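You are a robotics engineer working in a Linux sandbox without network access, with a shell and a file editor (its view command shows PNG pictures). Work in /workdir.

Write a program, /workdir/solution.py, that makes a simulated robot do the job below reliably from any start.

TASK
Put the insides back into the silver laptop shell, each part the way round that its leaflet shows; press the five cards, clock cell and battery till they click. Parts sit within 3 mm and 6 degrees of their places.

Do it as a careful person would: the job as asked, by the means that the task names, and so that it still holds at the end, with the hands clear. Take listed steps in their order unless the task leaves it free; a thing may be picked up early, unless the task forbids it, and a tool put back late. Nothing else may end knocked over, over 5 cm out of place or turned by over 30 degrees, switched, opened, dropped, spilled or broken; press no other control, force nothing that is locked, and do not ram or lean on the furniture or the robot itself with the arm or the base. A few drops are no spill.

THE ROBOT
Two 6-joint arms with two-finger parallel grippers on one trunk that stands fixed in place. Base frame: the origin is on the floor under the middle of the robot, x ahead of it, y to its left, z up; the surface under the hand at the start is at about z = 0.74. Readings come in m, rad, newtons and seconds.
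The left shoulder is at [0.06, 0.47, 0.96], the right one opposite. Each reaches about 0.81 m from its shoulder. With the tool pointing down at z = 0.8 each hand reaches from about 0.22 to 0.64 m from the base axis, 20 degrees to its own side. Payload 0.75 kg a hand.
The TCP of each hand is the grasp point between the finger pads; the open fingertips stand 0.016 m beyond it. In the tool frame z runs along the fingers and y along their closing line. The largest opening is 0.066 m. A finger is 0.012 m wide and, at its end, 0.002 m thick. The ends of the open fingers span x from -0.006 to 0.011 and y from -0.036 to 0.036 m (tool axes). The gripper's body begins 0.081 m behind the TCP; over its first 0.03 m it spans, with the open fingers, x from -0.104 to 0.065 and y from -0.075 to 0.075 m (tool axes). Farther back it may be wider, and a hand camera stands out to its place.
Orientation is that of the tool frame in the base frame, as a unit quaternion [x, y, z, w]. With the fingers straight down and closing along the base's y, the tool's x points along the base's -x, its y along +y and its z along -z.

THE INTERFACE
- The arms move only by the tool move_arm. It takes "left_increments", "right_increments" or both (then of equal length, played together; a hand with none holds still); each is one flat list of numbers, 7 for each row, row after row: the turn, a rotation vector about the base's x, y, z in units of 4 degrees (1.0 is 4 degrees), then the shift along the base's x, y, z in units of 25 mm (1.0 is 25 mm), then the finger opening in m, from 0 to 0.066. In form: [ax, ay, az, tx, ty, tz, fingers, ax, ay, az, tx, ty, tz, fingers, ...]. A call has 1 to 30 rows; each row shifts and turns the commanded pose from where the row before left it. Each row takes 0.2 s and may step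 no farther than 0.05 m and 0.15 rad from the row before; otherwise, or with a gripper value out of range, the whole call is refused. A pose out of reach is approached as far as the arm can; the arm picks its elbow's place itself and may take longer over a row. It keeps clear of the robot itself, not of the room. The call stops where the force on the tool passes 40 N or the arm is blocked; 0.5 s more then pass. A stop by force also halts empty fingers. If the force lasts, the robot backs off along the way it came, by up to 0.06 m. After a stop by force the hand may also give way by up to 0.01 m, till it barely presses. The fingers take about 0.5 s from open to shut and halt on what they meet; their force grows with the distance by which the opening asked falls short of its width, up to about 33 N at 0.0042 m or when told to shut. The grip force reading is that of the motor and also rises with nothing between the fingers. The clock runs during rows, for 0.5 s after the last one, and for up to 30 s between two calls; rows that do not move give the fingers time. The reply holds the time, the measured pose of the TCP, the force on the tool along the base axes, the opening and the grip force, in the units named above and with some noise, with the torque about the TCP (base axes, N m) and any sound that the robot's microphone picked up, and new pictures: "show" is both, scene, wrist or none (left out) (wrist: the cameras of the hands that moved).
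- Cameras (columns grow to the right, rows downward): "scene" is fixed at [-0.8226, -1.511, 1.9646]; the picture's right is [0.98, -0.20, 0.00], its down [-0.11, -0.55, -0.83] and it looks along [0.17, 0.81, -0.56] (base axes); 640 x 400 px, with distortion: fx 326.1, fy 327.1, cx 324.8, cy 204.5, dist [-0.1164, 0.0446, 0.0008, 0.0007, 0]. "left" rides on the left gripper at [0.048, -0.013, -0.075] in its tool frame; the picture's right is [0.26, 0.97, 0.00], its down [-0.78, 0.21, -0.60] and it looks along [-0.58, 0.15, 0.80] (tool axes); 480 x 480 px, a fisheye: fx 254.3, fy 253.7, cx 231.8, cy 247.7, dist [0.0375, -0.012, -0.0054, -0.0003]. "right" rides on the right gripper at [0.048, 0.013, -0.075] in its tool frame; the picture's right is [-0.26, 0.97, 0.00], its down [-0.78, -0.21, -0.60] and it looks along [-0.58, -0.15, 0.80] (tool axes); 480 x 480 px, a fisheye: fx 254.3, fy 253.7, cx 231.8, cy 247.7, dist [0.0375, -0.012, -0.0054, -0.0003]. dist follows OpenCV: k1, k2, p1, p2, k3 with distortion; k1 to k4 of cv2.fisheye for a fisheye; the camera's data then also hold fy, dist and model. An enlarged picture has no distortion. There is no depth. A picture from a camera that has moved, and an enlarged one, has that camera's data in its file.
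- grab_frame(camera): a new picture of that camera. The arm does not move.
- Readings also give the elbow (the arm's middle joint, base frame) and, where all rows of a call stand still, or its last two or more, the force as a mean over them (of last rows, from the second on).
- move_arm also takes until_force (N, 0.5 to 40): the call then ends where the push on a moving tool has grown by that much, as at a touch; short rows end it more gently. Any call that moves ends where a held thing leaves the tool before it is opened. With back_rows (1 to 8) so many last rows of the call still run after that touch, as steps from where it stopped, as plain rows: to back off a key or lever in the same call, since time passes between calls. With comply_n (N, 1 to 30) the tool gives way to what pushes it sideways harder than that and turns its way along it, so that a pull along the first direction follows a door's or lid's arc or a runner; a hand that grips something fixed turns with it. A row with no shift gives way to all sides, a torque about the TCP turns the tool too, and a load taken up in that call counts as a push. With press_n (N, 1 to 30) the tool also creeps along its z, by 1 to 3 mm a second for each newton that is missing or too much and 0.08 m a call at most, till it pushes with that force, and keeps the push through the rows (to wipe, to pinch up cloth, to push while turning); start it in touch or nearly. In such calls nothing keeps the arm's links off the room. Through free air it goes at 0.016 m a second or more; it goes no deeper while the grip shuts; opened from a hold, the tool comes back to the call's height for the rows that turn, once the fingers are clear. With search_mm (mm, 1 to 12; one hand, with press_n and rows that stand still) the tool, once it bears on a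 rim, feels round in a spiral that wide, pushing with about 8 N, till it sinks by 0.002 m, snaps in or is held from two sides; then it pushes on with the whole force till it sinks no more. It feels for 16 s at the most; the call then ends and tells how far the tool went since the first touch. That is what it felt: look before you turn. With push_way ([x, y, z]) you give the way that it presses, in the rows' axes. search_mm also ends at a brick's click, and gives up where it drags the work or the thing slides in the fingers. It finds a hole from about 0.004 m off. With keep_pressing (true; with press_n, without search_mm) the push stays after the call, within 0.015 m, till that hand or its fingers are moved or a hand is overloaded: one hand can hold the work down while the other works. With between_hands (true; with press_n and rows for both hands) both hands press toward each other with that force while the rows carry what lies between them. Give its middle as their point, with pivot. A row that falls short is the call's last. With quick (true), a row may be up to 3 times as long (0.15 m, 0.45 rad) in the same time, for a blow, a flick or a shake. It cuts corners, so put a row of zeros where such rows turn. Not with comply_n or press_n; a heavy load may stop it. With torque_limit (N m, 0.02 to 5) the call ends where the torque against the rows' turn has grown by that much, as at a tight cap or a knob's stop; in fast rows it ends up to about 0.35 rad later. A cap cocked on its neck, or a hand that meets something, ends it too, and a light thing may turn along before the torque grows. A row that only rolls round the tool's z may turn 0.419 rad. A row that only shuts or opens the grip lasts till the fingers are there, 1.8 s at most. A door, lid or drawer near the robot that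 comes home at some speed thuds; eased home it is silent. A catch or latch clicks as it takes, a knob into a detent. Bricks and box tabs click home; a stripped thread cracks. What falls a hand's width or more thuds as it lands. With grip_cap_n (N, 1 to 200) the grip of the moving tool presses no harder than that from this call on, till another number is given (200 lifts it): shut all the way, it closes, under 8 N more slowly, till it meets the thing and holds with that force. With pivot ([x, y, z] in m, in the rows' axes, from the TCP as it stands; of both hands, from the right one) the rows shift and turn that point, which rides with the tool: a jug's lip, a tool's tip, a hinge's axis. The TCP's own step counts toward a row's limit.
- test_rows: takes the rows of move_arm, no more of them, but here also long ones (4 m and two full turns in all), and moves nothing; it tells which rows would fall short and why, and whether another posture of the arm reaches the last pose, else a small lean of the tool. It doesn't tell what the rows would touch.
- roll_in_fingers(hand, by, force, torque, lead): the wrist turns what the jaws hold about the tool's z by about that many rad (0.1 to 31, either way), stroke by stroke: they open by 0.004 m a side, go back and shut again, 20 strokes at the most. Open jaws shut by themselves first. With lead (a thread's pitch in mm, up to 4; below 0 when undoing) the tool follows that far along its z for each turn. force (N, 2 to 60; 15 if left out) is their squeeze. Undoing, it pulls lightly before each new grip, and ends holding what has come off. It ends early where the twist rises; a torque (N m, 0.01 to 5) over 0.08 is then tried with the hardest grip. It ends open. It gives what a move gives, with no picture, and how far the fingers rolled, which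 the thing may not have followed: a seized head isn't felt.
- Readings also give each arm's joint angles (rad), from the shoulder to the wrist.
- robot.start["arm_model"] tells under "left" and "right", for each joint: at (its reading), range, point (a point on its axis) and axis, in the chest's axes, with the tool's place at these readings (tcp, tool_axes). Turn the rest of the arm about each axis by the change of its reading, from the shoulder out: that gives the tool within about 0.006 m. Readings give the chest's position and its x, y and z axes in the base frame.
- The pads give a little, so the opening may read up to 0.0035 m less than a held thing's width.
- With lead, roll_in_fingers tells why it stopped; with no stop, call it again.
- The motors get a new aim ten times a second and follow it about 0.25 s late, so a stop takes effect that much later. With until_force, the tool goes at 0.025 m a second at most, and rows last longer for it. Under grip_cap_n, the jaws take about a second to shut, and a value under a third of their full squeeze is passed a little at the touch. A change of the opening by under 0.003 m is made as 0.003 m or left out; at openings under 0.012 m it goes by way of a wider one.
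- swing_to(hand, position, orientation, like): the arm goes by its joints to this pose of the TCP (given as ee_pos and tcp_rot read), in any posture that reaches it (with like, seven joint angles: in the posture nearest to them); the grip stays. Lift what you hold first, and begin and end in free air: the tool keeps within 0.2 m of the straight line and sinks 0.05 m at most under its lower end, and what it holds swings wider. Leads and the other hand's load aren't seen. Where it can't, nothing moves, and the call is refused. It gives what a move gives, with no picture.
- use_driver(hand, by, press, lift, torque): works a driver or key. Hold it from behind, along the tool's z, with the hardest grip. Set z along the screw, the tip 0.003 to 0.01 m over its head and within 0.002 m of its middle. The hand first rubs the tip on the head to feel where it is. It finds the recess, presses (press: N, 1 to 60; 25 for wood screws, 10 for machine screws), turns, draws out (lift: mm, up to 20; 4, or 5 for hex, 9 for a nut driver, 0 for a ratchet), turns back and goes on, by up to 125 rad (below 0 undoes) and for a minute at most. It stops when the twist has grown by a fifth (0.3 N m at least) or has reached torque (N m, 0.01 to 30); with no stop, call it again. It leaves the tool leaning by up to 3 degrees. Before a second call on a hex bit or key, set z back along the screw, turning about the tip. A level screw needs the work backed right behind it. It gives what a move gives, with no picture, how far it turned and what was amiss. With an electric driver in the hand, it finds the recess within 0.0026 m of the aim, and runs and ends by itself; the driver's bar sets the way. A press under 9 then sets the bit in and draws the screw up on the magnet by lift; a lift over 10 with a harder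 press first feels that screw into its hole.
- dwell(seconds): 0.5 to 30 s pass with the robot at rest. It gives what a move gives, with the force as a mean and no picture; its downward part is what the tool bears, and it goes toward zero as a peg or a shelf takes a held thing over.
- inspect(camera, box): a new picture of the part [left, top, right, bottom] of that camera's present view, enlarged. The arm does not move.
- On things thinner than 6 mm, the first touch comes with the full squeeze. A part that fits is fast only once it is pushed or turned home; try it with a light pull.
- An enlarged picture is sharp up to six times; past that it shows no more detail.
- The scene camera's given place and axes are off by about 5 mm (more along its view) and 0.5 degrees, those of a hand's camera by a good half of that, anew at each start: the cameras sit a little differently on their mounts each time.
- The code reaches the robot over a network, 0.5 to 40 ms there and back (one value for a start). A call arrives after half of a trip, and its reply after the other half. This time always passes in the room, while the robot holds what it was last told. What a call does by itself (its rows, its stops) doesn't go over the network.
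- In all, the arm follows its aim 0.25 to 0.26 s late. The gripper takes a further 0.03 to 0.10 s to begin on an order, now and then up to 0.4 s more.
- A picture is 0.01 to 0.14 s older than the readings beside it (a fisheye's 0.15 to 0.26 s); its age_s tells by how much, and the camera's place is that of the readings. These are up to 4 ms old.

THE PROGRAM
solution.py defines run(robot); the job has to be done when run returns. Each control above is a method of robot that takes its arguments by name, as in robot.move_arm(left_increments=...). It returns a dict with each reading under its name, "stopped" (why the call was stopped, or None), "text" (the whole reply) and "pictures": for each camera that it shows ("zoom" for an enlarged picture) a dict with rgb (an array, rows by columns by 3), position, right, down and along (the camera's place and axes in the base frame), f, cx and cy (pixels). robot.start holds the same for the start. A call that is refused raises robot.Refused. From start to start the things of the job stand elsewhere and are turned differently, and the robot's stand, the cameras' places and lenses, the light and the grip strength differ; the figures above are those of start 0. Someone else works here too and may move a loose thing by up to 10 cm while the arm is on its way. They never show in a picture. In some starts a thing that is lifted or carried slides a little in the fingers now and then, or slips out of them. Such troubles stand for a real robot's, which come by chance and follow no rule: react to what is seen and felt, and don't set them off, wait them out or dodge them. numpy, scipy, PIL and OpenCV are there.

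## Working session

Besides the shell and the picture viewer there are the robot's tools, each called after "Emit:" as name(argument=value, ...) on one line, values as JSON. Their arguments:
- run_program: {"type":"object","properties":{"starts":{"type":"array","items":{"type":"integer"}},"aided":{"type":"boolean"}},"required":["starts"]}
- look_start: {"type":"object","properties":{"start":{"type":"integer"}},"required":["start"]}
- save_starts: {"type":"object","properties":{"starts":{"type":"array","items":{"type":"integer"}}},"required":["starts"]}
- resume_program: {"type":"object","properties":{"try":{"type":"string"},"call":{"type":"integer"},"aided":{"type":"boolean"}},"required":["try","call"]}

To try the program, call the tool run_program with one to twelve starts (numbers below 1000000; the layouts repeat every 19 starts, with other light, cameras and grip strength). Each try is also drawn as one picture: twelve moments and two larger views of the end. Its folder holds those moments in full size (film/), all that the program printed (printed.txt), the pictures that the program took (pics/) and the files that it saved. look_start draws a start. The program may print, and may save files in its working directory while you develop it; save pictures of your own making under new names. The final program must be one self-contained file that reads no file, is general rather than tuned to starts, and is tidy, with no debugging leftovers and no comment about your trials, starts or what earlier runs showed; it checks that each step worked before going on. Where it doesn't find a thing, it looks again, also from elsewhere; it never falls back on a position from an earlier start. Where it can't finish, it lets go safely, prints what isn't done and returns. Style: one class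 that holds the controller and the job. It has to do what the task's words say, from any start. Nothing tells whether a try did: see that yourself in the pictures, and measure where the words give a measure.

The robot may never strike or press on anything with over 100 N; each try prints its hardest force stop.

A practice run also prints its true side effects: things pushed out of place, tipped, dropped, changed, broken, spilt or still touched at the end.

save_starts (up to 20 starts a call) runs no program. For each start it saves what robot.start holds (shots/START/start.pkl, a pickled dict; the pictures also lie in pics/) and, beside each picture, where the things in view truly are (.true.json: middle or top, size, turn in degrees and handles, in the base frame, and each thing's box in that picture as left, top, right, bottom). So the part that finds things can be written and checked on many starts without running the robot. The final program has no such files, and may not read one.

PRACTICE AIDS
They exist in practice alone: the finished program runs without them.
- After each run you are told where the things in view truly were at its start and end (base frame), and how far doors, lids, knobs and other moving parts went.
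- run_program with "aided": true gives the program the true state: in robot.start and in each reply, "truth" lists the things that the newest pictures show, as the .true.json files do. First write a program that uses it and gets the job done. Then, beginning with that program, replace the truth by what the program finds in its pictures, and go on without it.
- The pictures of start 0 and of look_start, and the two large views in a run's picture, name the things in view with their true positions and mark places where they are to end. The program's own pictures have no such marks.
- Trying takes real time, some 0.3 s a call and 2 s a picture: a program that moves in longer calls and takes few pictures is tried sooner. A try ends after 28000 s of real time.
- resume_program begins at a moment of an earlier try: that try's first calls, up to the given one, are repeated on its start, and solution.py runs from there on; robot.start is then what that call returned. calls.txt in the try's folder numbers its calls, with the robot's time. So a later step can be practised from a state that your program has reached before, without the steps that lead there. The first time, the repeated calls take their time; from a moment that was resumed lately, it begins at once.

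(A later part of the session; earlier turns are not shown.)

```bash
cd /workdir; cat src/o_find.py src/p_plan.py src/z_job.py
```

```text
    # Finding the parts.

    def things(self, *without):
        """Everything that is known to lie on the table."""
        without = [*without, *(hold.part for hold in self.held.values() if hold)]
        return [thing for thing in (self.shell, *self.parts, *self.clutter)
                if thing.pose is not None and all(thing is not other for other in without)]

    def assembly(self, base, without=None):
        """A thing and all the parts that it holds."""
        return [base] + join(self.assembly(part, without) for part in self.parts
                             if part.base is base and part.placed and part is not without)

    def masked(self, views, part, *others):
        """The views without what stands higher than a part, and without the brackets that could be taken for its edges."""
        top = self.middle(part)[2] + MM
        bodies = [apply(thing.pose, corners([solid])) for thing in self.things(part, *others, *self.clutter)
                  for solid in thing.solids[thing.kind in ('shell', 'board'):]
                  if thing.pose[2, 3] + solid.high > top or thing is self.shell and solid.colour == part.solids[0].colour]
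        return [hide(view, bodies) for view in views]

    def recognise(self, kind, guess, views, error, method=fit):
        """The best fit of a kind of part near a guess, whichever way round it lies."""
        uneven = clearance(apply(guess, corners(SHAPES[kind]))[None] - UP * .03, [self.shell, *self.clutter])[0] < .003
        doubt, fits = doubts(kind, error, .004, .1 if kind == 'pipe' or uneven and FALLEN.get(kind, kind) in self.dropped else .03, .1), []
        for name in [name for name in FALLEN if FALLEN[name] == FALLEN.get(kind)] or [kind]:
            length, width, _ = np.ptp(corners(SHAPES[name]), axis=0)
            alike = name in EQUAL_TURNS or name in FALLEN or 'upright' in name
            yaws = range(0, 180 if alike else 360, 90 if abs(length - width) < .0045 and 'cell' not in name else 180)
            for slide, yaw in product(SLIDES.get(name, [0]), yaws):
                if not slide or max(found.quality for found in fits) < .88:
                    fits.append((fit if slide else method)(SHAPES[name], guess @ flat(0, slide * MM, 0, yaw * DEG), views, doubt, error))
                    fits[-1].kind = name
        return max(fits, key=lambda found: found.quality + .02 * (found is fits[0]))

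    def spot(self, part, views):
        """Seeks a part in wide views, passing over the places where other parts are known to be.
        The cell is too small there for its pose to be fitted."""
        tiny, error = 'cell' in part.kind, .003 if part.kind in FALLEN else .005
        candidates = [(*candidate, view) for view in views
                      for candidate in (circles(view, view.point, view.size / 2) if tiny else search(part.kind, view.plan))]
        alike = ['blower'] if tiny else PINCHES if part.kind in FALLEN else THIN if part.kind in THIN else [part.kind]
        taken = [(other.pose[:2, 3], .006 if other.placed and other.kind in THIN else .02) for other in self.things(part) if other.kind in alike]
        tried, best, beyond = [], None, .06 if part.pose is None else .14
        for score, x, y, yaw, view in sorted(candidates, key=lambda candidate: -candidate[0]):
            if score < .27 or best and score < best.score or len(tried) > 5:
                break
            if any(norm(spot - (x, y)) < radius for spot, radius in taken + tried) or cv2.pointPolygonTest(self.mat, (x, y), True) < -beyond:
                continue
            tried.append((np.array([x, y]), .02))
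            point, eye = np.array([x, y, view.point[2]]), view.camera[:3, 3]
            near = sorted((other for other in views if np.abs(project(other, point) - 240).max() < 220),
                          key=lambda other: unit(point - other.camera[:3, 3])[2])[:3]
            under, top = (self.surface(points, part) for points in (point, apply(flat(x, y, 0, yaw), .7 * footprint(part.solids))))
            padded = part.kind in THIN and under > self.surface(point, part, *self.clutter)
            for z in [self.table + PEDESTAL] * int(padded) + [under] + [top] * int(top > under + .003 and part.kind in self.dropped):
                guess = flat(*(eye + (point - eye) * (eye[2] - z - part.solids[0].high) / (eye[2] - point[2]))[:2], z, yaw)
                found = SimpleNamespace(pose=guess, quality=1) if tiny else self.recognise(part.kind, guess, near, error)
                found.score = score * min(1, found.quality / .75)
                if found.quality > .45 and (not best or (found.score, found.quality) > (best.score, best.quality)):
                    best = found
        if best and best.score > (.75 if tiny else .27 if best.quality > .8 else .36):
            part.pose = best.pose
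            return True
        return False

    def surface(self, points, *without):
        """The height of whatever lies under a point or under several."""
        heights = self.table + np.arange(0, .03, .001)
        free = clearance(np.atleast_2d(points) * (1, 1, 0) + heights[:, None, None] * UP, self.things(*without)) > 0
        return heights[np.argmax(free)]

    def overview(self, x, y, size=.38):
        view = self.look(np.array([x, y, self.table + .008]), size, [HANDS[int(y < 0)]], tilt=0)
        view.plan = survey(view, view.point, size / 2, .001)
        discount(view.plan, view.camera[:3, 3], self.assembly(self.shell) + self.bare)
        return view

    def sweep(self):
        """Looks over the whole table and finds the parts that are not in their places."""
        views = [self.overview(x, y * side) for side in SIDES for x, y in SWEEP]
        self.chart(views)
        loose = [(part, part.pose) for part in self.parts if not part.placed and not part.lying]
        for part, _ in loose:
            part.pose = None
        for part, before in sorted(loose, key=lambda pair: -self.span(pair[0])):
            if not self.spot(part, views):
                part.pose = before
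        return views

    def chart(self, views):
        """Finds the mat, the pink pads and the leaflet."""
        step, origin = .004, np.array([.1, -.8])
        shares, total = np.zeros((2, 400, 400)), np.full((400, 400), 1e-9)
        for view in views:
            plan = survey(view, np.array([.9, 0, self.table]), .8, step)
            ground = np.dstack([*np.meshgrid(*(origin[:, None] + np.arange(400) * step)), np.full((400, 400), self.table)])
            weight = plan.seen * unit(ground - view.camera[:3, 3])[..., 2] ** 16
            shares += weight * [likeness(plan, 'mat'), likeness(plan, 'pink')]
            total += weight

        def patches(mask, size):
            mask = cv2.morphologyEx(np.uint8(mask), cv2.MORPH_OPEN, np.ones((size, size)))
            outlines = cv2.findContours(mask, cv2.RETR_EXTERNAL, cv2.CHAIN_APPROX_SIMPLE)[0]
            return [origin + outline[:, 0] * step for outline in outlines if cv2.contourArea(outline) > 200]

        def thing(kind, outline, slabs):
            outline = cv2.convexHull(np.float32(outline))[:, 0] / MM
            solids = join(prism(outline + (back, 0), 0, high, 'white') for back, high in slabs)
            return SimpleNamespace(kind=kind, solids=solids, pose=flat(0, 0, self.table))

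        mat, pink = shares / total > .35
        self.mat = cv2.convexHull(np.float32(np.vstack(patches(mat, 7))))
        self.bare = [SimpleNamespace(solids=box(500, side * 200, 800, 400, 0, 0, 'slate'), pose=flat(0, edge, self.table))
                     for side, edge in zip(SIDES, (self.mat[..., 1].min(), self.mat[..., 1].max()))]
        inside = cv2.fillConvexPoly(np.zeros((400, 400), np.uint8), np.int32((self.mat - origin) / step), 1) > 0
        pink = cv2.morphologyEx(np.uint8(pink & inside), cv2.MORPH_CLOSE, np.ones((5, 5))) > 0
        high = PEDESTAL / MM if all(part.placed for part in self.parts if part.kind in THIN) else 5.5
        self.clutter = [thing('pad', cv2.boxPoints(cv2.minAreaRect(np.float32(outline))), [(0, high)]) for outline in patches(pink, 3)]
        self.clutter += [thing('leaflet', outline, [(.3 * high - 12, high) for high in range(40, 360, 40)])
                         for outline in patches(inside & ~mat & ~pink & (total > 1e-6), 17) if outline[:, 0].min() > .6]

    # Planning.

    def strain(self, hand, tips, blind=False):
        """How awkward poses are for an arm and for its camera; infinite where it cannot take them."""
        above = flat(0, 0, .03) @ tips
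        spare = np.minimum(leeway(self.solve(hand, tips)), leeway(self.solve(hand, above)) + .05)
        slant = np.arccos(tips[..., 2, :3] @ unit(LENS[hand]))
        cost = .08 / np.maximum(spare, .01) + np.square(np.maximum(0, slant / DEG - 40) / 15) + 5 * np.square(1 - self.headroom(hand, tips))
        return np.where((spare > .05) & (blind | (slant < 63 * DEG)) & self.allowed(hand, tips), cost, np.inf)

    def crowding(self, part, place, options):
        """The cost of each grip on a part at a place, from the room that the fingers have there."""
        room = clearance(apply(place, options.points), self.things(part))
        return np.where(room > .1 * MM, .8 * MM / (np.maximum(room, 0) + .5 * MM), np.inf)

    def strains(self, places, options):
        """The strain by place, hand and grip."""
        return np.stack([self.strain(hand, places[..., None, :, :] @ options.tips, options.rough) for hand in HANDS], -2)

    def efforts(self, part, place, options):
        return self.strains(place, options) + self.crowding(part, place, options)

    def giving(self, part, home, options):
        """The cost by hand and grip of putting a part in its place. A fallen one is to be tipped over instead, which takes
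        a grip that leans far back, best at the end that goes up; the jack always goes over toward its own x."""
        if part.kind not in FALLEN:
            return self.efforts(part, part.base.pose @ home, options)
        back = options.tips[:, :3, 0]
        able = (back[:, 2] > .38) & ((back[:, 0] < -.5) | (FALLEN[part.kind] != 'jack'))
        return np.tile(np.where(able, 7 - 12 * back[:, 2] + 40 * (back * options.tips[:, :3, 3]).sum(1), np.inf), (2, 1))

    def free_places(self, part):
        """Poses where a part could be put down for a while, on the mat or on the shell's floor."""
        spots = [(x, y, 0) for x in np.arange(-.45, .46, .03) for y in np.arange(-.33, .34, .03) if abs(x) > .2 or abs(y) > .14]
        spots += [(x, y, .004) for x in np.arange(-.16, .17, .02) for y in np.arange(-.093, .1, .0155)]
        spots = [spot for spot in spots for x, y, _ in [apply(self.shell.pose, spot)]
                 if .245 < x < .68 and cv2.pointPolygonTest(self.mat, (x, y), True) > .045]
        places = self.shell.pose @ np.array([flat(*spot, yaw * DEG) for spot in spots for yaw in range(0, 360, 30)])
        points = apply(places, footprint(part.solids, max(.008, norm(corners(part.solids)).max() / 5))) - UP * .02
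        fittings = SimpleNamespace(solids=self.shell.solids[1:], pose=self.shell.pose)
        free = clearance(points, [fittings, *self.things(part, self.shell)]) > .007
        return places[free & ((np.repeat(np.array(spots)[:, 2], 12) > 0) | (clearance(points, [self.shell]) > .007))]

    def tow_path(self, part, place):
        return np.array([nudged(part.pose, difference(place, part.pose) * share) for share in np.linspace(.1, 1, 7)])

    def tow_places(self, part):
        """Poses that a part can be dragged to in a straight line, giving a wide berth to the hinges, which topple easily."""
        paths = np.array([self.tow_path(part, nudged(part.pose, (x, y, 0, 0, 0, yaw * DEG))) for x in np.arange(-.14, .03, .02)
                          for y in np.arange(-.24, .25, .03) for yaw in range(-60, 61, 15)])
        points = apply(paths, footprint(part.solids, .02)) - UP * .02
        wide = clearance(points, [other for other in self.loose(part) if other.kind == 'hinge'], .025)
        return paths[(clearance(points, self.things(part)).min(1) > .006) & (wide.min(1) >= wide[:, 0]), -1]

    def route(self, part, options, taking, away=None):
        """The cheapest next leg of a part's way: a hand, a grip, and the place to put it down at (None for its own).
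        With `away` it is only to be put aside, far from that point."""
        rough, homes = options.rough[0], [part.home @ flat(0, 0, 0, yaw * DEG) for yaw in EQUAL_TURNS.get(part.kind, [0])]
        thin = FALLEN.get(part.kind, part.kind) in THIN
        aside, towed, detour = rough or away is not None, rough and part.kind in TOWING, 6 if thin else 3
        costs = taking + np.array([self.giving(part, home, options) for home in homes]) + (np.inf if aside else 0)
        turned, hand, grip = np.unravel_index(costs.argmin(), costs.shape)
        best = SimpleNamespace(cost=costs.min(), hand=HANDS[hand], grip=grip, relay=None, home=homes[turned])
        places = [] if best.cost < detour + 2 else self.tow_places(part) if towed else self.free_places(part)
        if away is not None:
            far = norm(places[:, :3, 3] - away) > max(ROOM, norm(part.pose[:3, 3] - away) + .1)
            places = places[far & (places[:, 2, 3] < self.table + .002)]
        if len(places):
            later = grips(part.kind)
            giving = np.min([self.giving(part, home, later) for home in homes], 0)
            giving = np.minimum(giving, 8 if aside and np.isfinite(giving).any() else np.inf) + later.costs
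            hopes = np.concatenate([(self.strains(some, options) + taking).min((1, 2)) + (self.strains(some, later) + giving).min((1, 2))
                                    for some in np.array_split(places, len(places) // 40 + 1)])
            for count, index in enumerate(np.argsort(hopes)[:300]):
                if hopes[index] + detour >= best.cost or count > 20 and best.relay is not None:
                    break
                place = places[index]
                costs = taking + self.efforts(part, shifted(place, UP * 1.5 * MM * thin), options)
                for midway in self.tow_path(part, place) if towed else ():
                    costs = costs + self.efforts(part, midway, options) / 100
                cost = costs.min() + (self.efforts(part, place, later) + giving).min() + detour
                if cost < best.cost:
                    hand, grip = np.unravel_index(costs.argmin(), costs.shape)
                    best = SimpleNamespace(cost=cost, hand=HANDS[hand], grip=grip, relay=place)
        best.tip, best.width, best.rough, best.towed = options.tips[best.grip], options.widths[best.grip], rough, towed
        return best

    def plan(self, part, away=None):
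        """How to take a part and where to, if at all. One that cannot be pinched well is first brought nearer with a rough grip."""
        for rough in (False, True):
            options = grips(part.kind, rough)
            taking = self.efforts(part, part.pose, options) + options.costs
            taking += sum(2.5 * np.exp(-np.square(options.tips - tip).sum((1, 2)) / .2) for tip in part.shunned)
            keep = np.flatnonzero(np.isfinite(taking).any(0))
            if len(keep):
                options = SimpleNamespace(**{key: values[keep] for key, values in vars(options).items()})
                leg = self.route(part, options, taking[:, keep], away)
                if np.isfinite(leg.cost):
                    return leg

    # The job.

    def done(self, part):
        return part.placed and (part.clicked or part.kind not in CLICKING)

    def due(self, part):
        """Whether the parts that go under one are in."""
        return all(other.placed for other in self.parts if other.kind in UNDER.get(part.kind, []))

    def let_go(self):
        """Puts down whatever is held, where it was taken from, and lifts the hands."""
        for hand in HANDS:
            with suppress(*self.troubles):
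                if self.held[hand]:
                    self.put_down(hand, self.held[hand].part.pose)
            with suppress(*self.troubles):
                if self.held[hand]:
                    self.release(hand)
                elif self.tip(hand)[2, 3] < self.table + .04:
                    self.withdraw(hand)

    def recover(self, part):
        """After a setback: frees the hands and looks how things stand."""
        self.let_go()
        with suppress(*self.troubles):
            home = (part.base.pose @ part.home)[:3, 3]
            self.follow_shell((self.shell.pose[:3, 3] + 2 * home) / 3)
            if part.pose is not None and not part.lying and norm(part.pose[:2, 3] - home[:2]) < .008:
                self.inspect(part)

    def work_on(self, part):
        """Goes on with one part until it is done or has had too many setbacks."""
        attempts, patience = (32, 8) if part.kind in PLATES or part.lying else (14, 6)
        setbacks = presses = 0
        for _ in range(attempts):
            try:
                if part.placed and presses < 2:
                    presses += 1
                    self.press(part)
                else:
                    part.trouble, presses = 'it would not go into its place', 0
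                    self.clear_place(part)
                    self.pair_off(part)
                    self.locate(part)
                    (self.coax if part.kind in PLATES else self.fetch)(part)
            except self.troubles as trouble:
                part.trouble, setbacks = str(trouble), setbacks + 1
                self.recover(part)
            if self.done(part) or setbacks >= patience or part.pose is None:
                return

    def review(self):
        """Looks again at the parts that are neither latched nor covered."""
        for part in self.parts:
            if part.placed and part.kind not in (*CLICKING, *sum(UNDER.values(), [])):
                part.trouble = 'it has not stayed in its place'
                with suppress(*self.troubles):
                    self.inspect(part)

    def assemble(self, parts, rounds):
        for _ in range(rounds):
            self.sweep()
            for part in parts:
                if not self.done(part) and self.due(part):
                    if part.kind == 'caddy':
                        self.sweep()
                    self.work_on(part)
            self.review()
            if all(map(self.done, parts)):
                return

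    def run(self):
        """The tall hinges are easily knocked out, so they wait till all else is in."""
        try:
            self.calibrate()
            self.assemble([part for part in self.parts if part.kind != 'hinge'], 3)
            self.assemble(self.parts, 3)
        except self.troubles as trouble:
            print('The work broke off: %s.' % trouble)
        self.let_go()
        for hand in HANDS:
            with suppress(*self.troubles):
                self.travel(hand, PARKED[hand], opening=WIDEST)
        for part in self.parts:
            if not self.done(part):
                print('Not done: the %s (%s).' % (part.kind, part.trouble))


def run(robot):
    LaptopAssembler(robot).run()
```

```bash
cd /workdir; cat src/q_handle.py
```

```text
    # Taking parts and putting them down.

    def middle(self, part, place=None):
        return apply(part.pose if place is None else place, UP * part.solids[0].high)

    def span(self, part):
        return .03 + 2 * norm(corners(part.solids)[:, :2]).max()

    def examine(self, part, wish=None):
        """Takes a close look at a part where it is thought to be; gives the view if it is there."""
        views = self.masked([self.look(self.middle(part), self.span(part) + .12 * bool(part.lying), wish=wish)], part)
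        if part.lying and self.recognise(part.lying.kind, part.lying.pose, views, .012, refit).quality > .7:
            self.flatten(part, part.lying.pose)
        if 'cell' in part.kind:
            (score, *centre, _), = circles(views[0], self.middle(part), .03, 1)
            if score < .65:
                return None
            part.pose = flat(*centre, part.pose[2, 3])
        found = self.recognise(part.kind, part.pose, views, .012 if part.kind in PLATES else .005, refit)
        if part.lying:
            ground = self.surface(found.pose[:3, 3], part)
            if abs(ground - found.pose[2, 3]) > 2 * MM:
                found = self.recognise(part.kind, flat(*found.pose[:2, 3], ground, yaw_of(found.pose)), views, .005, refit)
            there = found.quality > .65
        elif part.kind in FALLEN:
            there = found.quality > .6 and not face_up(views[0], self.recognise(FALLEN[part.kind], found.pose, views, .003))
        else:
            doubted = 'fallen ' + part.kind in FALLEN and part.kind in self.dropped
            there = face_up(views[0], found) if doubted else found.quality > .55
        if there:
            self.reshape(part, found.kind)
            self.update(part, found.pose)
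            return views[0]

    def reshape(self, part, kind):
        part.kind, part.solids = kind, SHAPES[kind]

    def update(self, thing, place):
        """Notes a new pose of a thing, and of the parts that it holds."""
        change = place @ inverse(thing.pose)
        for member in self.assembly(thing):
            member.pose = squared(change @ member.pose)

    def glimpses(self, part):
        """Ever wider sets of views to seek a part in, beginning with none at all."""
        if part.pose is not None:
            x, y = part.pose[:2, 3]
            yield []
            for size in (.22, .38) if part.kind in self.dropped and self.span(part) < .12 else (.38,):
                yield [self.overview(x, y, size)]
        yield self.sweep()

    def sight(self, part, views):
        return (not views or self.spot(part, views)) and self.examine(part)

    def salvage(self, part, views):
        """Seeks a part as lying on its back or side; if it does, takes one step toward righting it and says so."""
        kind = part.kind
        try:
            self.reshape(part, 'fallen ' + kind)
            if not self.sight(part, views):
                return False
            self.fetch(part)
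            return True
        finally:
            self.reshape(part, kind)

    def locate(self, part, turns=6):
        """Finds a part: where it was last seen, else round about there, else anywhere on the table. Rights it if need be."""
        if part.lying and part.misses < 3 and (self.examine(part) or self.examine(part, (60, 10))):
            return
        if part.lying:
            self.flatten(part, part.lying.pose)
        for views in self.glimpses(part):
            if self.sight(part, views):
                return
            if turns and part.kind in self.dropped and 'fallen ' + part.kind in FALLEN and self.salvage(part, views):
                return self.locate(part, turns - 1)
        part.pose = None
        self.dropped.add(part.kind)
        raise RuntimeError('it was not found')

    def pair_off(self, part):
        """Of two like parts that are both loose, gives each the place that is its own or, if they are alike, the nearer one."""
        twins = [other for other in self.parts if other.kind == part.kind and not other.placed and other.pose is not None]
        if len(twins) < 2:
            return
        if part.kind == 'hinge':
            swap = 0
            for wish in (0, 5), (70, 15), (-70, 15):
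                for twin, sign in zip(twins, (1, -1)):
                    view = self.examine(twin, wish)
                    if view:
                        swap += sign * handedness(view, twin.pose)
                    else:
                        self.locate(twin)
                if abs(swap) > 4:
                    break
        else:
            first, second = ((twin.base.pose @ twin.home - twin.pose)[:2, 3] for twin in twins)
            apart = (twins[0].pose - twins[1].pose)[:2, 3]
            swap = -apart @ (first - second + apart) * (part.kind == 'speaker')
        if swap > 0:
            twins[0].pose, twins[1].pose = twins[1].pose, twins[0].pose

    def follow_shell(self, point):
        """Measures the shell near a point; where it has moved far, finds it anew."""
        try:
            self.register(self.shell, self.look(point, .24))
        except RuntimeError:
            before = self.shell.pose
            view = self.look(before[:3, 3], .46)
            for _, x, y, yaw in search('shell', survey(view, view.point, .36, .003), 3):
                self.update(self.shell, flat(x, y, 0, wrap(2 * (yaw - yaw_of(before))) / 2) @ pose(UP * self.table, before[:3, :3]))
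                with suppress(RuntimeError):
                    self.register(self.shell, view)
                    return
            self.update(self.shell, before)

    def register(self, base, view, without=None):
        """Measures the shell or the board, with all that it holds, afresh in a view; gives its pose as it appears there."""
        members, before = self.assembly(base, without), base.pose
        focus = before @ pose(apply(inverse(before), view.point) * (1, 1, 0))
        solids = [solid for member in members for solid in moved(member.solids, inverse(focus) @ member.pose)
                  if solid.outline.min(0).max() < view.size and solid.outline.max(0).min() > -view.size]
        for error in (2 * MM, 8 * MM):
            found = fit(solids, focus, self.masked([view], *members), [error, error, .0015, .006, .006, 6 * error], 2 * error)
            if found.count > 25 and found.quality > (.4 if found.count > 150 and error < 3 * MM else .5):
                break
        else:
            raise RuntimeError('the %s is not where it was' % base.kind)
        change = inverse(focus) @ found.pose
        self.update(self.shell, focus @ flat(*change[:2, 3], 0, yaw_of(change)) @ inverse(focus) @ self.shell.pose)
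        return found.pose @ inverse(focus) @ before

    def pinch(self, hand, part):
        self.play(hand, [], opening=0, wait=1, grip_cap_n=HANDLING[part.kind].squeeze)
        return self.reading[hand + '_finger_gap']

    def measure_hold(self, hand, again=False):
        """Looks how the held part lies in the fingers. Once that is known, it can only have slid between the pads."""
        hold, tip, error = self.held[hand], self.tip(hand), .002 if again else .003
        guess, solids, trust = tip @ hold.place, hold.part.solids, np.ones(6)
        view = self.snapshot(hand, self.middle(hold.part, guess), self.span(hold.part))
        if hold.part.kind == 'hinge':
            view, solids, trust[2:] = hide(view, [apply(guess, corners([solid])) for solid in solids[3:]]), solids[:3], .3
        doubt, closing = doubts(hold.part.kind, error, error, .08, .08), np.square(hold.place[1, :3])
        if again:
            doubt = doubt * np.sqrt(np.abs(np.r_[1 - closing, closing])) + .3 * MM * np.repeat([1, 2 / self.span(hold.part)], 3)
        found = (fit if hold.part.lying else refit)(solids, guess, [view], doubt * trust, 2 * error)
        score = 1.2 * found.quality * found.count
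        for tilt in (0, .1, -.1, .2, -.2) if found.quality < .7 and not hold.part.lying else ():
            slid = fit(solids, tip @ pose(UP * 2 * MM, turn([0, tilt, 0])) @ hold.place, [view], doubt, 2 * error)
            if slid.quality > .55 and slid.quality * slid.count > score:
                found, score = slid, slid.quality * slid.count
        change = difference(found.pose, guess)
        if found.quality > (.33 if norm(change[:3]) < 2.5 * MM and norm(change[3:]) < 5 * DEG else .45):
            hold.place, hold.seen = inverse(tip) @ found.pose, True
        elif not hold.part.lying:
            raise RuntimeError('it is not in the fingers as it should be')

    def pick(self, part, leg):
        hand = leg.hand
        gaps = np.minimum(leg.width + MM * np.array([14, 10, 7, 5, 3.5]), WIDEST)
        rooms = clearance(apply(part.pose @ leg.tip, np.array([gripper(gap) for gap in gaps])) + UP * 2 * MM, self.things(part), 1.5 * MM)
        opening = AROUND_PLATE if part.lying else max(gaps[rooms.argmax()], .012)
        depth = min(corners(part.solids)[:, 2].max() - leg.tip[2, 3], .014)
        self.travel(hand, shifted(part.pose @ leg.tip, UP * (depth + .014)), opening=opening, wait=3)
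        view = self.snapshot(hand, self.middle(part), self.span(part))
        found = refit(part.solids, part.pose, self.masked([view], part), doubts(part.kind, .003, .002, .02, .04))
        if found.quality > (.35 if part.lying else .5):
            self.update(part, found.pose)
        elif not leg.rough:
            raise RuntimeError('it has moved')
        goal = part.pose @ leg.tip
        touch = self.hover(hand, shifted(goal, UP * max(depth + .003, .006)))
        stop = -2.5 * MM * min(2, part.misses + (part.kind in (*CARDS, *FALLEN) and part.pose[2, 3] < self.table + PEDESTAL - 3 * MM))
        height = self.lower(hand, goal, stop, depth if opening < leg.width + .006 else -2 * MM, touch)
        if not stop - MM < height < 2.5 * MM:
            self.hop(hand, goal, 3 * MM)
            self.lower(hand, goal, stop, -2 * MM, touch)
        gap = self.pinch(hand, part)
        least = min(pinch[3] for pinch in PINCHES[part.kind]) * MM if leg.rough else leg.width
        if not max(.002, least - .008) < gap < leg.width + .005:
            part.misses += 1
            self.release(hand, opening)
            raise RuntimeError('the fingers missed it')
        part.misses = 0
        place = inverse(self.tip(hand)) @ part.pose
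        place[1, 3] = inverse(leg.tip)[1, 3]
        self.held[hand], part.placed = SimpleNamespace(part=part, place=place, width=min(leg.width, gap + .0035), seen=False), False

    def lose(self, hand):
        hold, self.held[hand] = self.held[hand], None
        place = self.tip(hand) @ hold.place
        hold.part.pose = flat(*place[:2, 3], self.surface(place[:3, 3], hold.part), yaw_of(place))
        self.dropped.add(hold.part.kind)
        raise RuntimeError('it slipped out of the fingers')

    def release(self, hand, opening=None):
        """Opens the fingers a little and draws them up. A plate on edge is left to settle between them, then given a wide berth."""
        hold, self.held[hand] = self.held[hand], None
        if hold:
            hold.part.pose = self.tip(hand) @ hold.place
        self.play(hand, [], opening=opening or max(hold.width + .0035, .012), wait=2, grip_cap_n=200)
        if hold and hold.part.lying:
            self.play(hand, [], wait=3)
            self.play(hand, [], opening=AROUND_PLATE, wait=3)
        tip = self.tip(hand)
        self.move(hand, shifted(tip, UP * .006), pace=.002)
        self.move(hand, self.raised(hand, self.tip(hand), tip[2, 3] + .03), pace=.01)

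    def put_down(self, hand, place):
        hold, height = self.held[hand], .016
        part = hold.part
        self.travel(hand, shifted(place @ inverse(hold.place), UP * .026), wait=3)
        with suppress(RuntimeError):
            if hold.seen:
                self.measure_hold(hand, again=True)
                height = .005
        self.lower(hand, place, -.01, 0, self.hover(hand, shifted(place @ inverse(hold.place), UP * height)))
        self.release(hand)
        if part.lying:
            part.pose = flat(*part.pose[:2, 3], place[2, 3], yaw_of(part.pose))

    def tip_over(self, hand):
        """Turns the held part on toward its proper side and lets go of it as low as the hand can get over free mat."""
        hold, start = self.held[hand], self.tip(hand)
        turned = pose(rotation=tool_axes(0, (76 if 'jack' in hold.part.kind else 112) * DEG - np.arcsin(start[2, 0])))
        turned[2, 3] = max(.013 - apply(turned, BODY)[:, 2].min(), .003 - self.bulk(hand, turned)[:, 2].min())
        places = self.free_places(hold.part)
        places = places[places[:, 2, 3] < self.table + .002]
        tips = places @ turned
        costs = (self.strain(hand, flat(0, 0, .01) @ tips, True) + 5 * norm((tips - start)[:, :3, 3])
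                 - 150 * clearance(places[:, None, :3, 3] - UP * .1, self.things(), self.span(hold.part) / 2 + .02))
        best = next((index for index in np.argsort(costs)[:np.isfinite(costs).sum()]
                     if clearance(self.bulk(hand, tips[index:index + 1]), self.things())[0] > .008), None)
        if best is None:
            raise RuntimeError('there is no room to turn it over')
        self.travel(hand, shifted(tips[best], UP * .008))
        self.move(hand, tips[best], pace=.002, wait=2)
        self.release(hand, hold.width + .014)
        hold.part.pose = flat(*hold.part.pose[:2, 3], self.table, yaw_of(places[best]))

    def dab(self, hand, goal, height, touch):
        """As long as the held part rests on a rim, sets it down again on a widening spiral; gives the height reached."""
        hold, top = self.held[hand], height
        handling, overhang = HANDLING[hold.part.kind], -apply(inverse(hold.place), gripper(hold.width))[:, 2].min()
        depth = handling.rim - handling.drop
        for count in range(1, 13):
            if height < max(handling.drop + .35 * depth, overhang + .9 * MM) or height < top - .7 * depth:
                break
            spot = nudged(goal, .3 * MM * np.sqrt(count) * np.array([np.cos(2.4 * count), np.sin(2.4 * count), 0, 0, 0, 0]))
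            self.hop(hand, spot, 3.5 * MM)
            top, height = max(top, height), self.lower(hand, spot, -.004, height, touch)
        return height

    def rub(self, hand, goal):
        """Rubs a long part round on its rim, more firmly with each round, so that one end after the other drops in."""
        ring = np.array([turn(UP * angle)[0] for angle in np.arange(20) * np.pi / 10] + [np.zeros(3)] * 3)
        for force in (.7, 1.4, 2.1, 2.8):
            miss, _ = self.steering(hand, goal)
            if miss[2] > -2.5 * MM:
                break
            tip = shifted(self.tip(hand), (*miss[:2], 0))
            path = [self.solve(hand, shifted(tip, 1.5 * MM * ray)) for ray in ring]
            self.play(hand, path, push=force * np.cross(ring, UP) - 2 * UP, free=False)

    def insert(self, hand, home):
        """Brings the held part over its place, lines the two up by sight and feels it in."""
        hold = self.held[hand]
        part, handling = hold.part, HANDLING[hold.part.kind]
        target, part.clicks = part.base.pose @ home, self.clicks
        self.travel(hand, shifted(target @ inverse(hold.place), UP * .026), wait=3)
        self.measure_hold(hand, again=True)
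        view = self.snapshot(hand, target[:3, 3], max(self.span(part) + .04, .13))
        view = hide(view, [apply(self.tip(hand) @ hold.place, corners([solid])) for solid in part.solids])
        goal = self.register(part.base, view) @ home
        touch = self.hover(hand, shifted(goal @ inverse(hold.place), UP * (handling.rim + 4.5 * MM)))
        height = self.lower(hand, goal, -.004, handling.rim, touch)
        if part.kind == 'battery':
            self.rub(hand, goal)
        elif self.dab(hand, goal, height, touch) > .8 * handling.rim and part.kind == 'hinge':
            raise RuntimeError('it does not go on to its pins')
        if part.lying:
            self.lay_down(hand)
        else:
            self.release(hand)

    def inspect(self, part):
        """Looks at a part and at what it sits on; tells whether it is in its place.
        A small part that will not click takes two views to show its height and tilt.
        The battery and the cell only have to lie near enough to be pressed in."""
        views, miss, roughly = [], inverse(part.base.pose @ part.home) @ part.pose, part.kind in ('battery', 'cell')
        play = 2 if roughly else 1.25 if part.placed else 1
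        seats = [flat(0, 0, 0, yaw * DEG) for yaw in EQUAL_TURNS.get(part.kind, [0])]
        seat = min(seats, key=lambda seat: abs(yaw_of(inverse(seat) @ miss)))
        for wish in None, (90, 20):
            view = self.look(self.middle(part), self.span(part) + .03, wish=wish)
            local = self.register(part.base, view, part)
            views += self.masked([view], part)
            views[-1].camera = inverse(local @ part.home) @ view.camera
            fits = [method(part.solids, guess, views, doubts(part.kind, .003, .003, .08, .08), .005)
                    for method, guess in ((fit, seat), (refit, miss))]
            found = max(fits, key=lambda found: found.quality * found.count)
            miss = found.pose if found.quality > .5 else miss
            askew = abs(yaw_of(inverse(seat) @ miss)) * (part.kind != 'cell')
            height = (apply(miss, corners(part.solids)) - corners(part.solids))[:, 2].max()
            part.placed = (found.quality > .55 and norm(miss[:2, 3]) < 2.2 * MM * play and askew < 4 * DEG * play
                           and (height < 3.2 * MM * play or roughly))
            if part.placed and part.kind in (*CLICKING, *PLATES, 'board') or found.quality > .75 and norm(miss[:2, 3]) > 4 * MM:
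                break
        self.update(part, part.base.pose @ part.home @ (flat(*miss[:2, 3], 0, yaw_of(miss)) if part.placed else miss))
        return part.placed

    def loose(self, without):
        return [part for part in self.parts if part is not without and not part.placed and part.pose is not None]

    def put_aside(self, part, point):
        self.locate(part)
        if part.kind not in PINCHES:
            raise RuntimeError('the %s is in its way' % part.kind)
        self.fetch(part, point)

    def make_room(self, part):
        """Puts aside the loose part that lies nearest to one that is hemmed in."""
        point = part.pose[:3, 3]
        others = [other for other in self.loose(part) if other.kind in PINCHES and norm(other.pose[:3, 3] - point) < ROOM + .1]
        if not others:
            raise RuntimeError('there is no way to bring it to its place')
        self.put_aside(min(others, key=lambda other: norm(other.pose[:3, 3] - point)), point)

    def clear_place(self, part):
        """Puts aside the loose parts that lie where one belongs."""
        own = part.lying or part
        home = part.base.pose @ own.home
        for other in self.loose(part):
            if clearance(apply(home, footprint(own.solids))[None] - UP * .02, [other])[0] < -2 * MM:
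                self.put_aside(other, home[:3, 3])

    def fetch(self, part, away=None):
        """One leg of a part's way. A grip with which that does not work out is shunned from then on."""
        leg = self.plan(part, away)
        if not leg:
            if away is not None:
                raise RuntimeError('the %s is in its way' % part.kind)
            return self.make_room(part)
        part.shunned.append(leg.tip)
        self.pick(part, leg)
        if self.deliver(part, leg, away):
            part.shunned.pop()

    def deliver(self, part, leg, away):
        """Puts the held part in its place or, failing that, somewhere better; tells whether it got there."""
        hand, hold = leg.hand, self.held[leg.hand]
        if leg.towed:
            self.move(hand, *flat(0, 0, .004) @ self.tow_path(part, leg.relay) @ inverse(hold.place), pace=.008)
            self.release(hand)
            return True
        self.move(hand, shifted(self.tip(hand), UP * .02), pace=.005)
        if part.kind in FALLEN and leg.relay is None:
            self.tip_over(hand)
            return True
        if not leg.rough and part.kind not in FALLEN:
            self.measure_hold(hand)
            options = ways(part.kind, [shifted(inverse(hold.place), UP * .9 * MM)], [hold.width], [0])
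            leg = self.route(part, options, np.where(np.array(HANDS) == hand, 0, np.inf)[:, None], away)
        if np.isfinite(leg.cost) and leg.relay is None:
            self.insert(hand, leg.home)
            return self.inspect(part)
        self.put_down(hand, part.pose if leg.relay is None else leg.relay)
        return leg.relay is not None

    def press(self, part):
        """Presses a part down with the shut fingers, harder and harder, until it clicks."""
        options = [part.pose @ pose(UP * corners(part.solids)[:, 2].max(), tool_axes(heading * DEG, lean * DEG))
                   for heading in range(0, 360, 30) for lean in range(-18, 49, 6)]
        tips = np.array([shifted(tip, UP * abs(tip[2, 0]) * 5 * MM) for tip in options])
        free = clearance(apply(tips, gripper(0)), self.things(part)) > 2 * MM
        costs = np.array([self.strain(hand, tips) + 4 * tips[:, 2, 0] ** 2 + np.where(free, 0, np.inf) for hand in HANDS])
        if not np.isfinite(costs).any():
            raise RuntimeError('it cannot be reached to press it')
        hand, tip = HANDS[costs.argmin() // len(tips)], tips[costs.argmin() % len(tips)]
        self.travel(hand, shifted(tip, UP * .02), opening=0, grip_cap_n=10)
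        self.hover(hand, shifted(tip, UP * .003))
        for force in (8, 13, 19, 25, 30):
            stopped = self.send(hand, [self.aim[hand]] * 8, dict(press_n=force, push_way=[0, 0, -1]))
            part.clicked = self.clicks > part.clicks
            if stopped or part.clicked:
                break
        self.move(hand, shifted(self.tip(hand), UP * .02), pace=.005)
        if not part.clicked:
            raise RuntimeError('it did not click')
```

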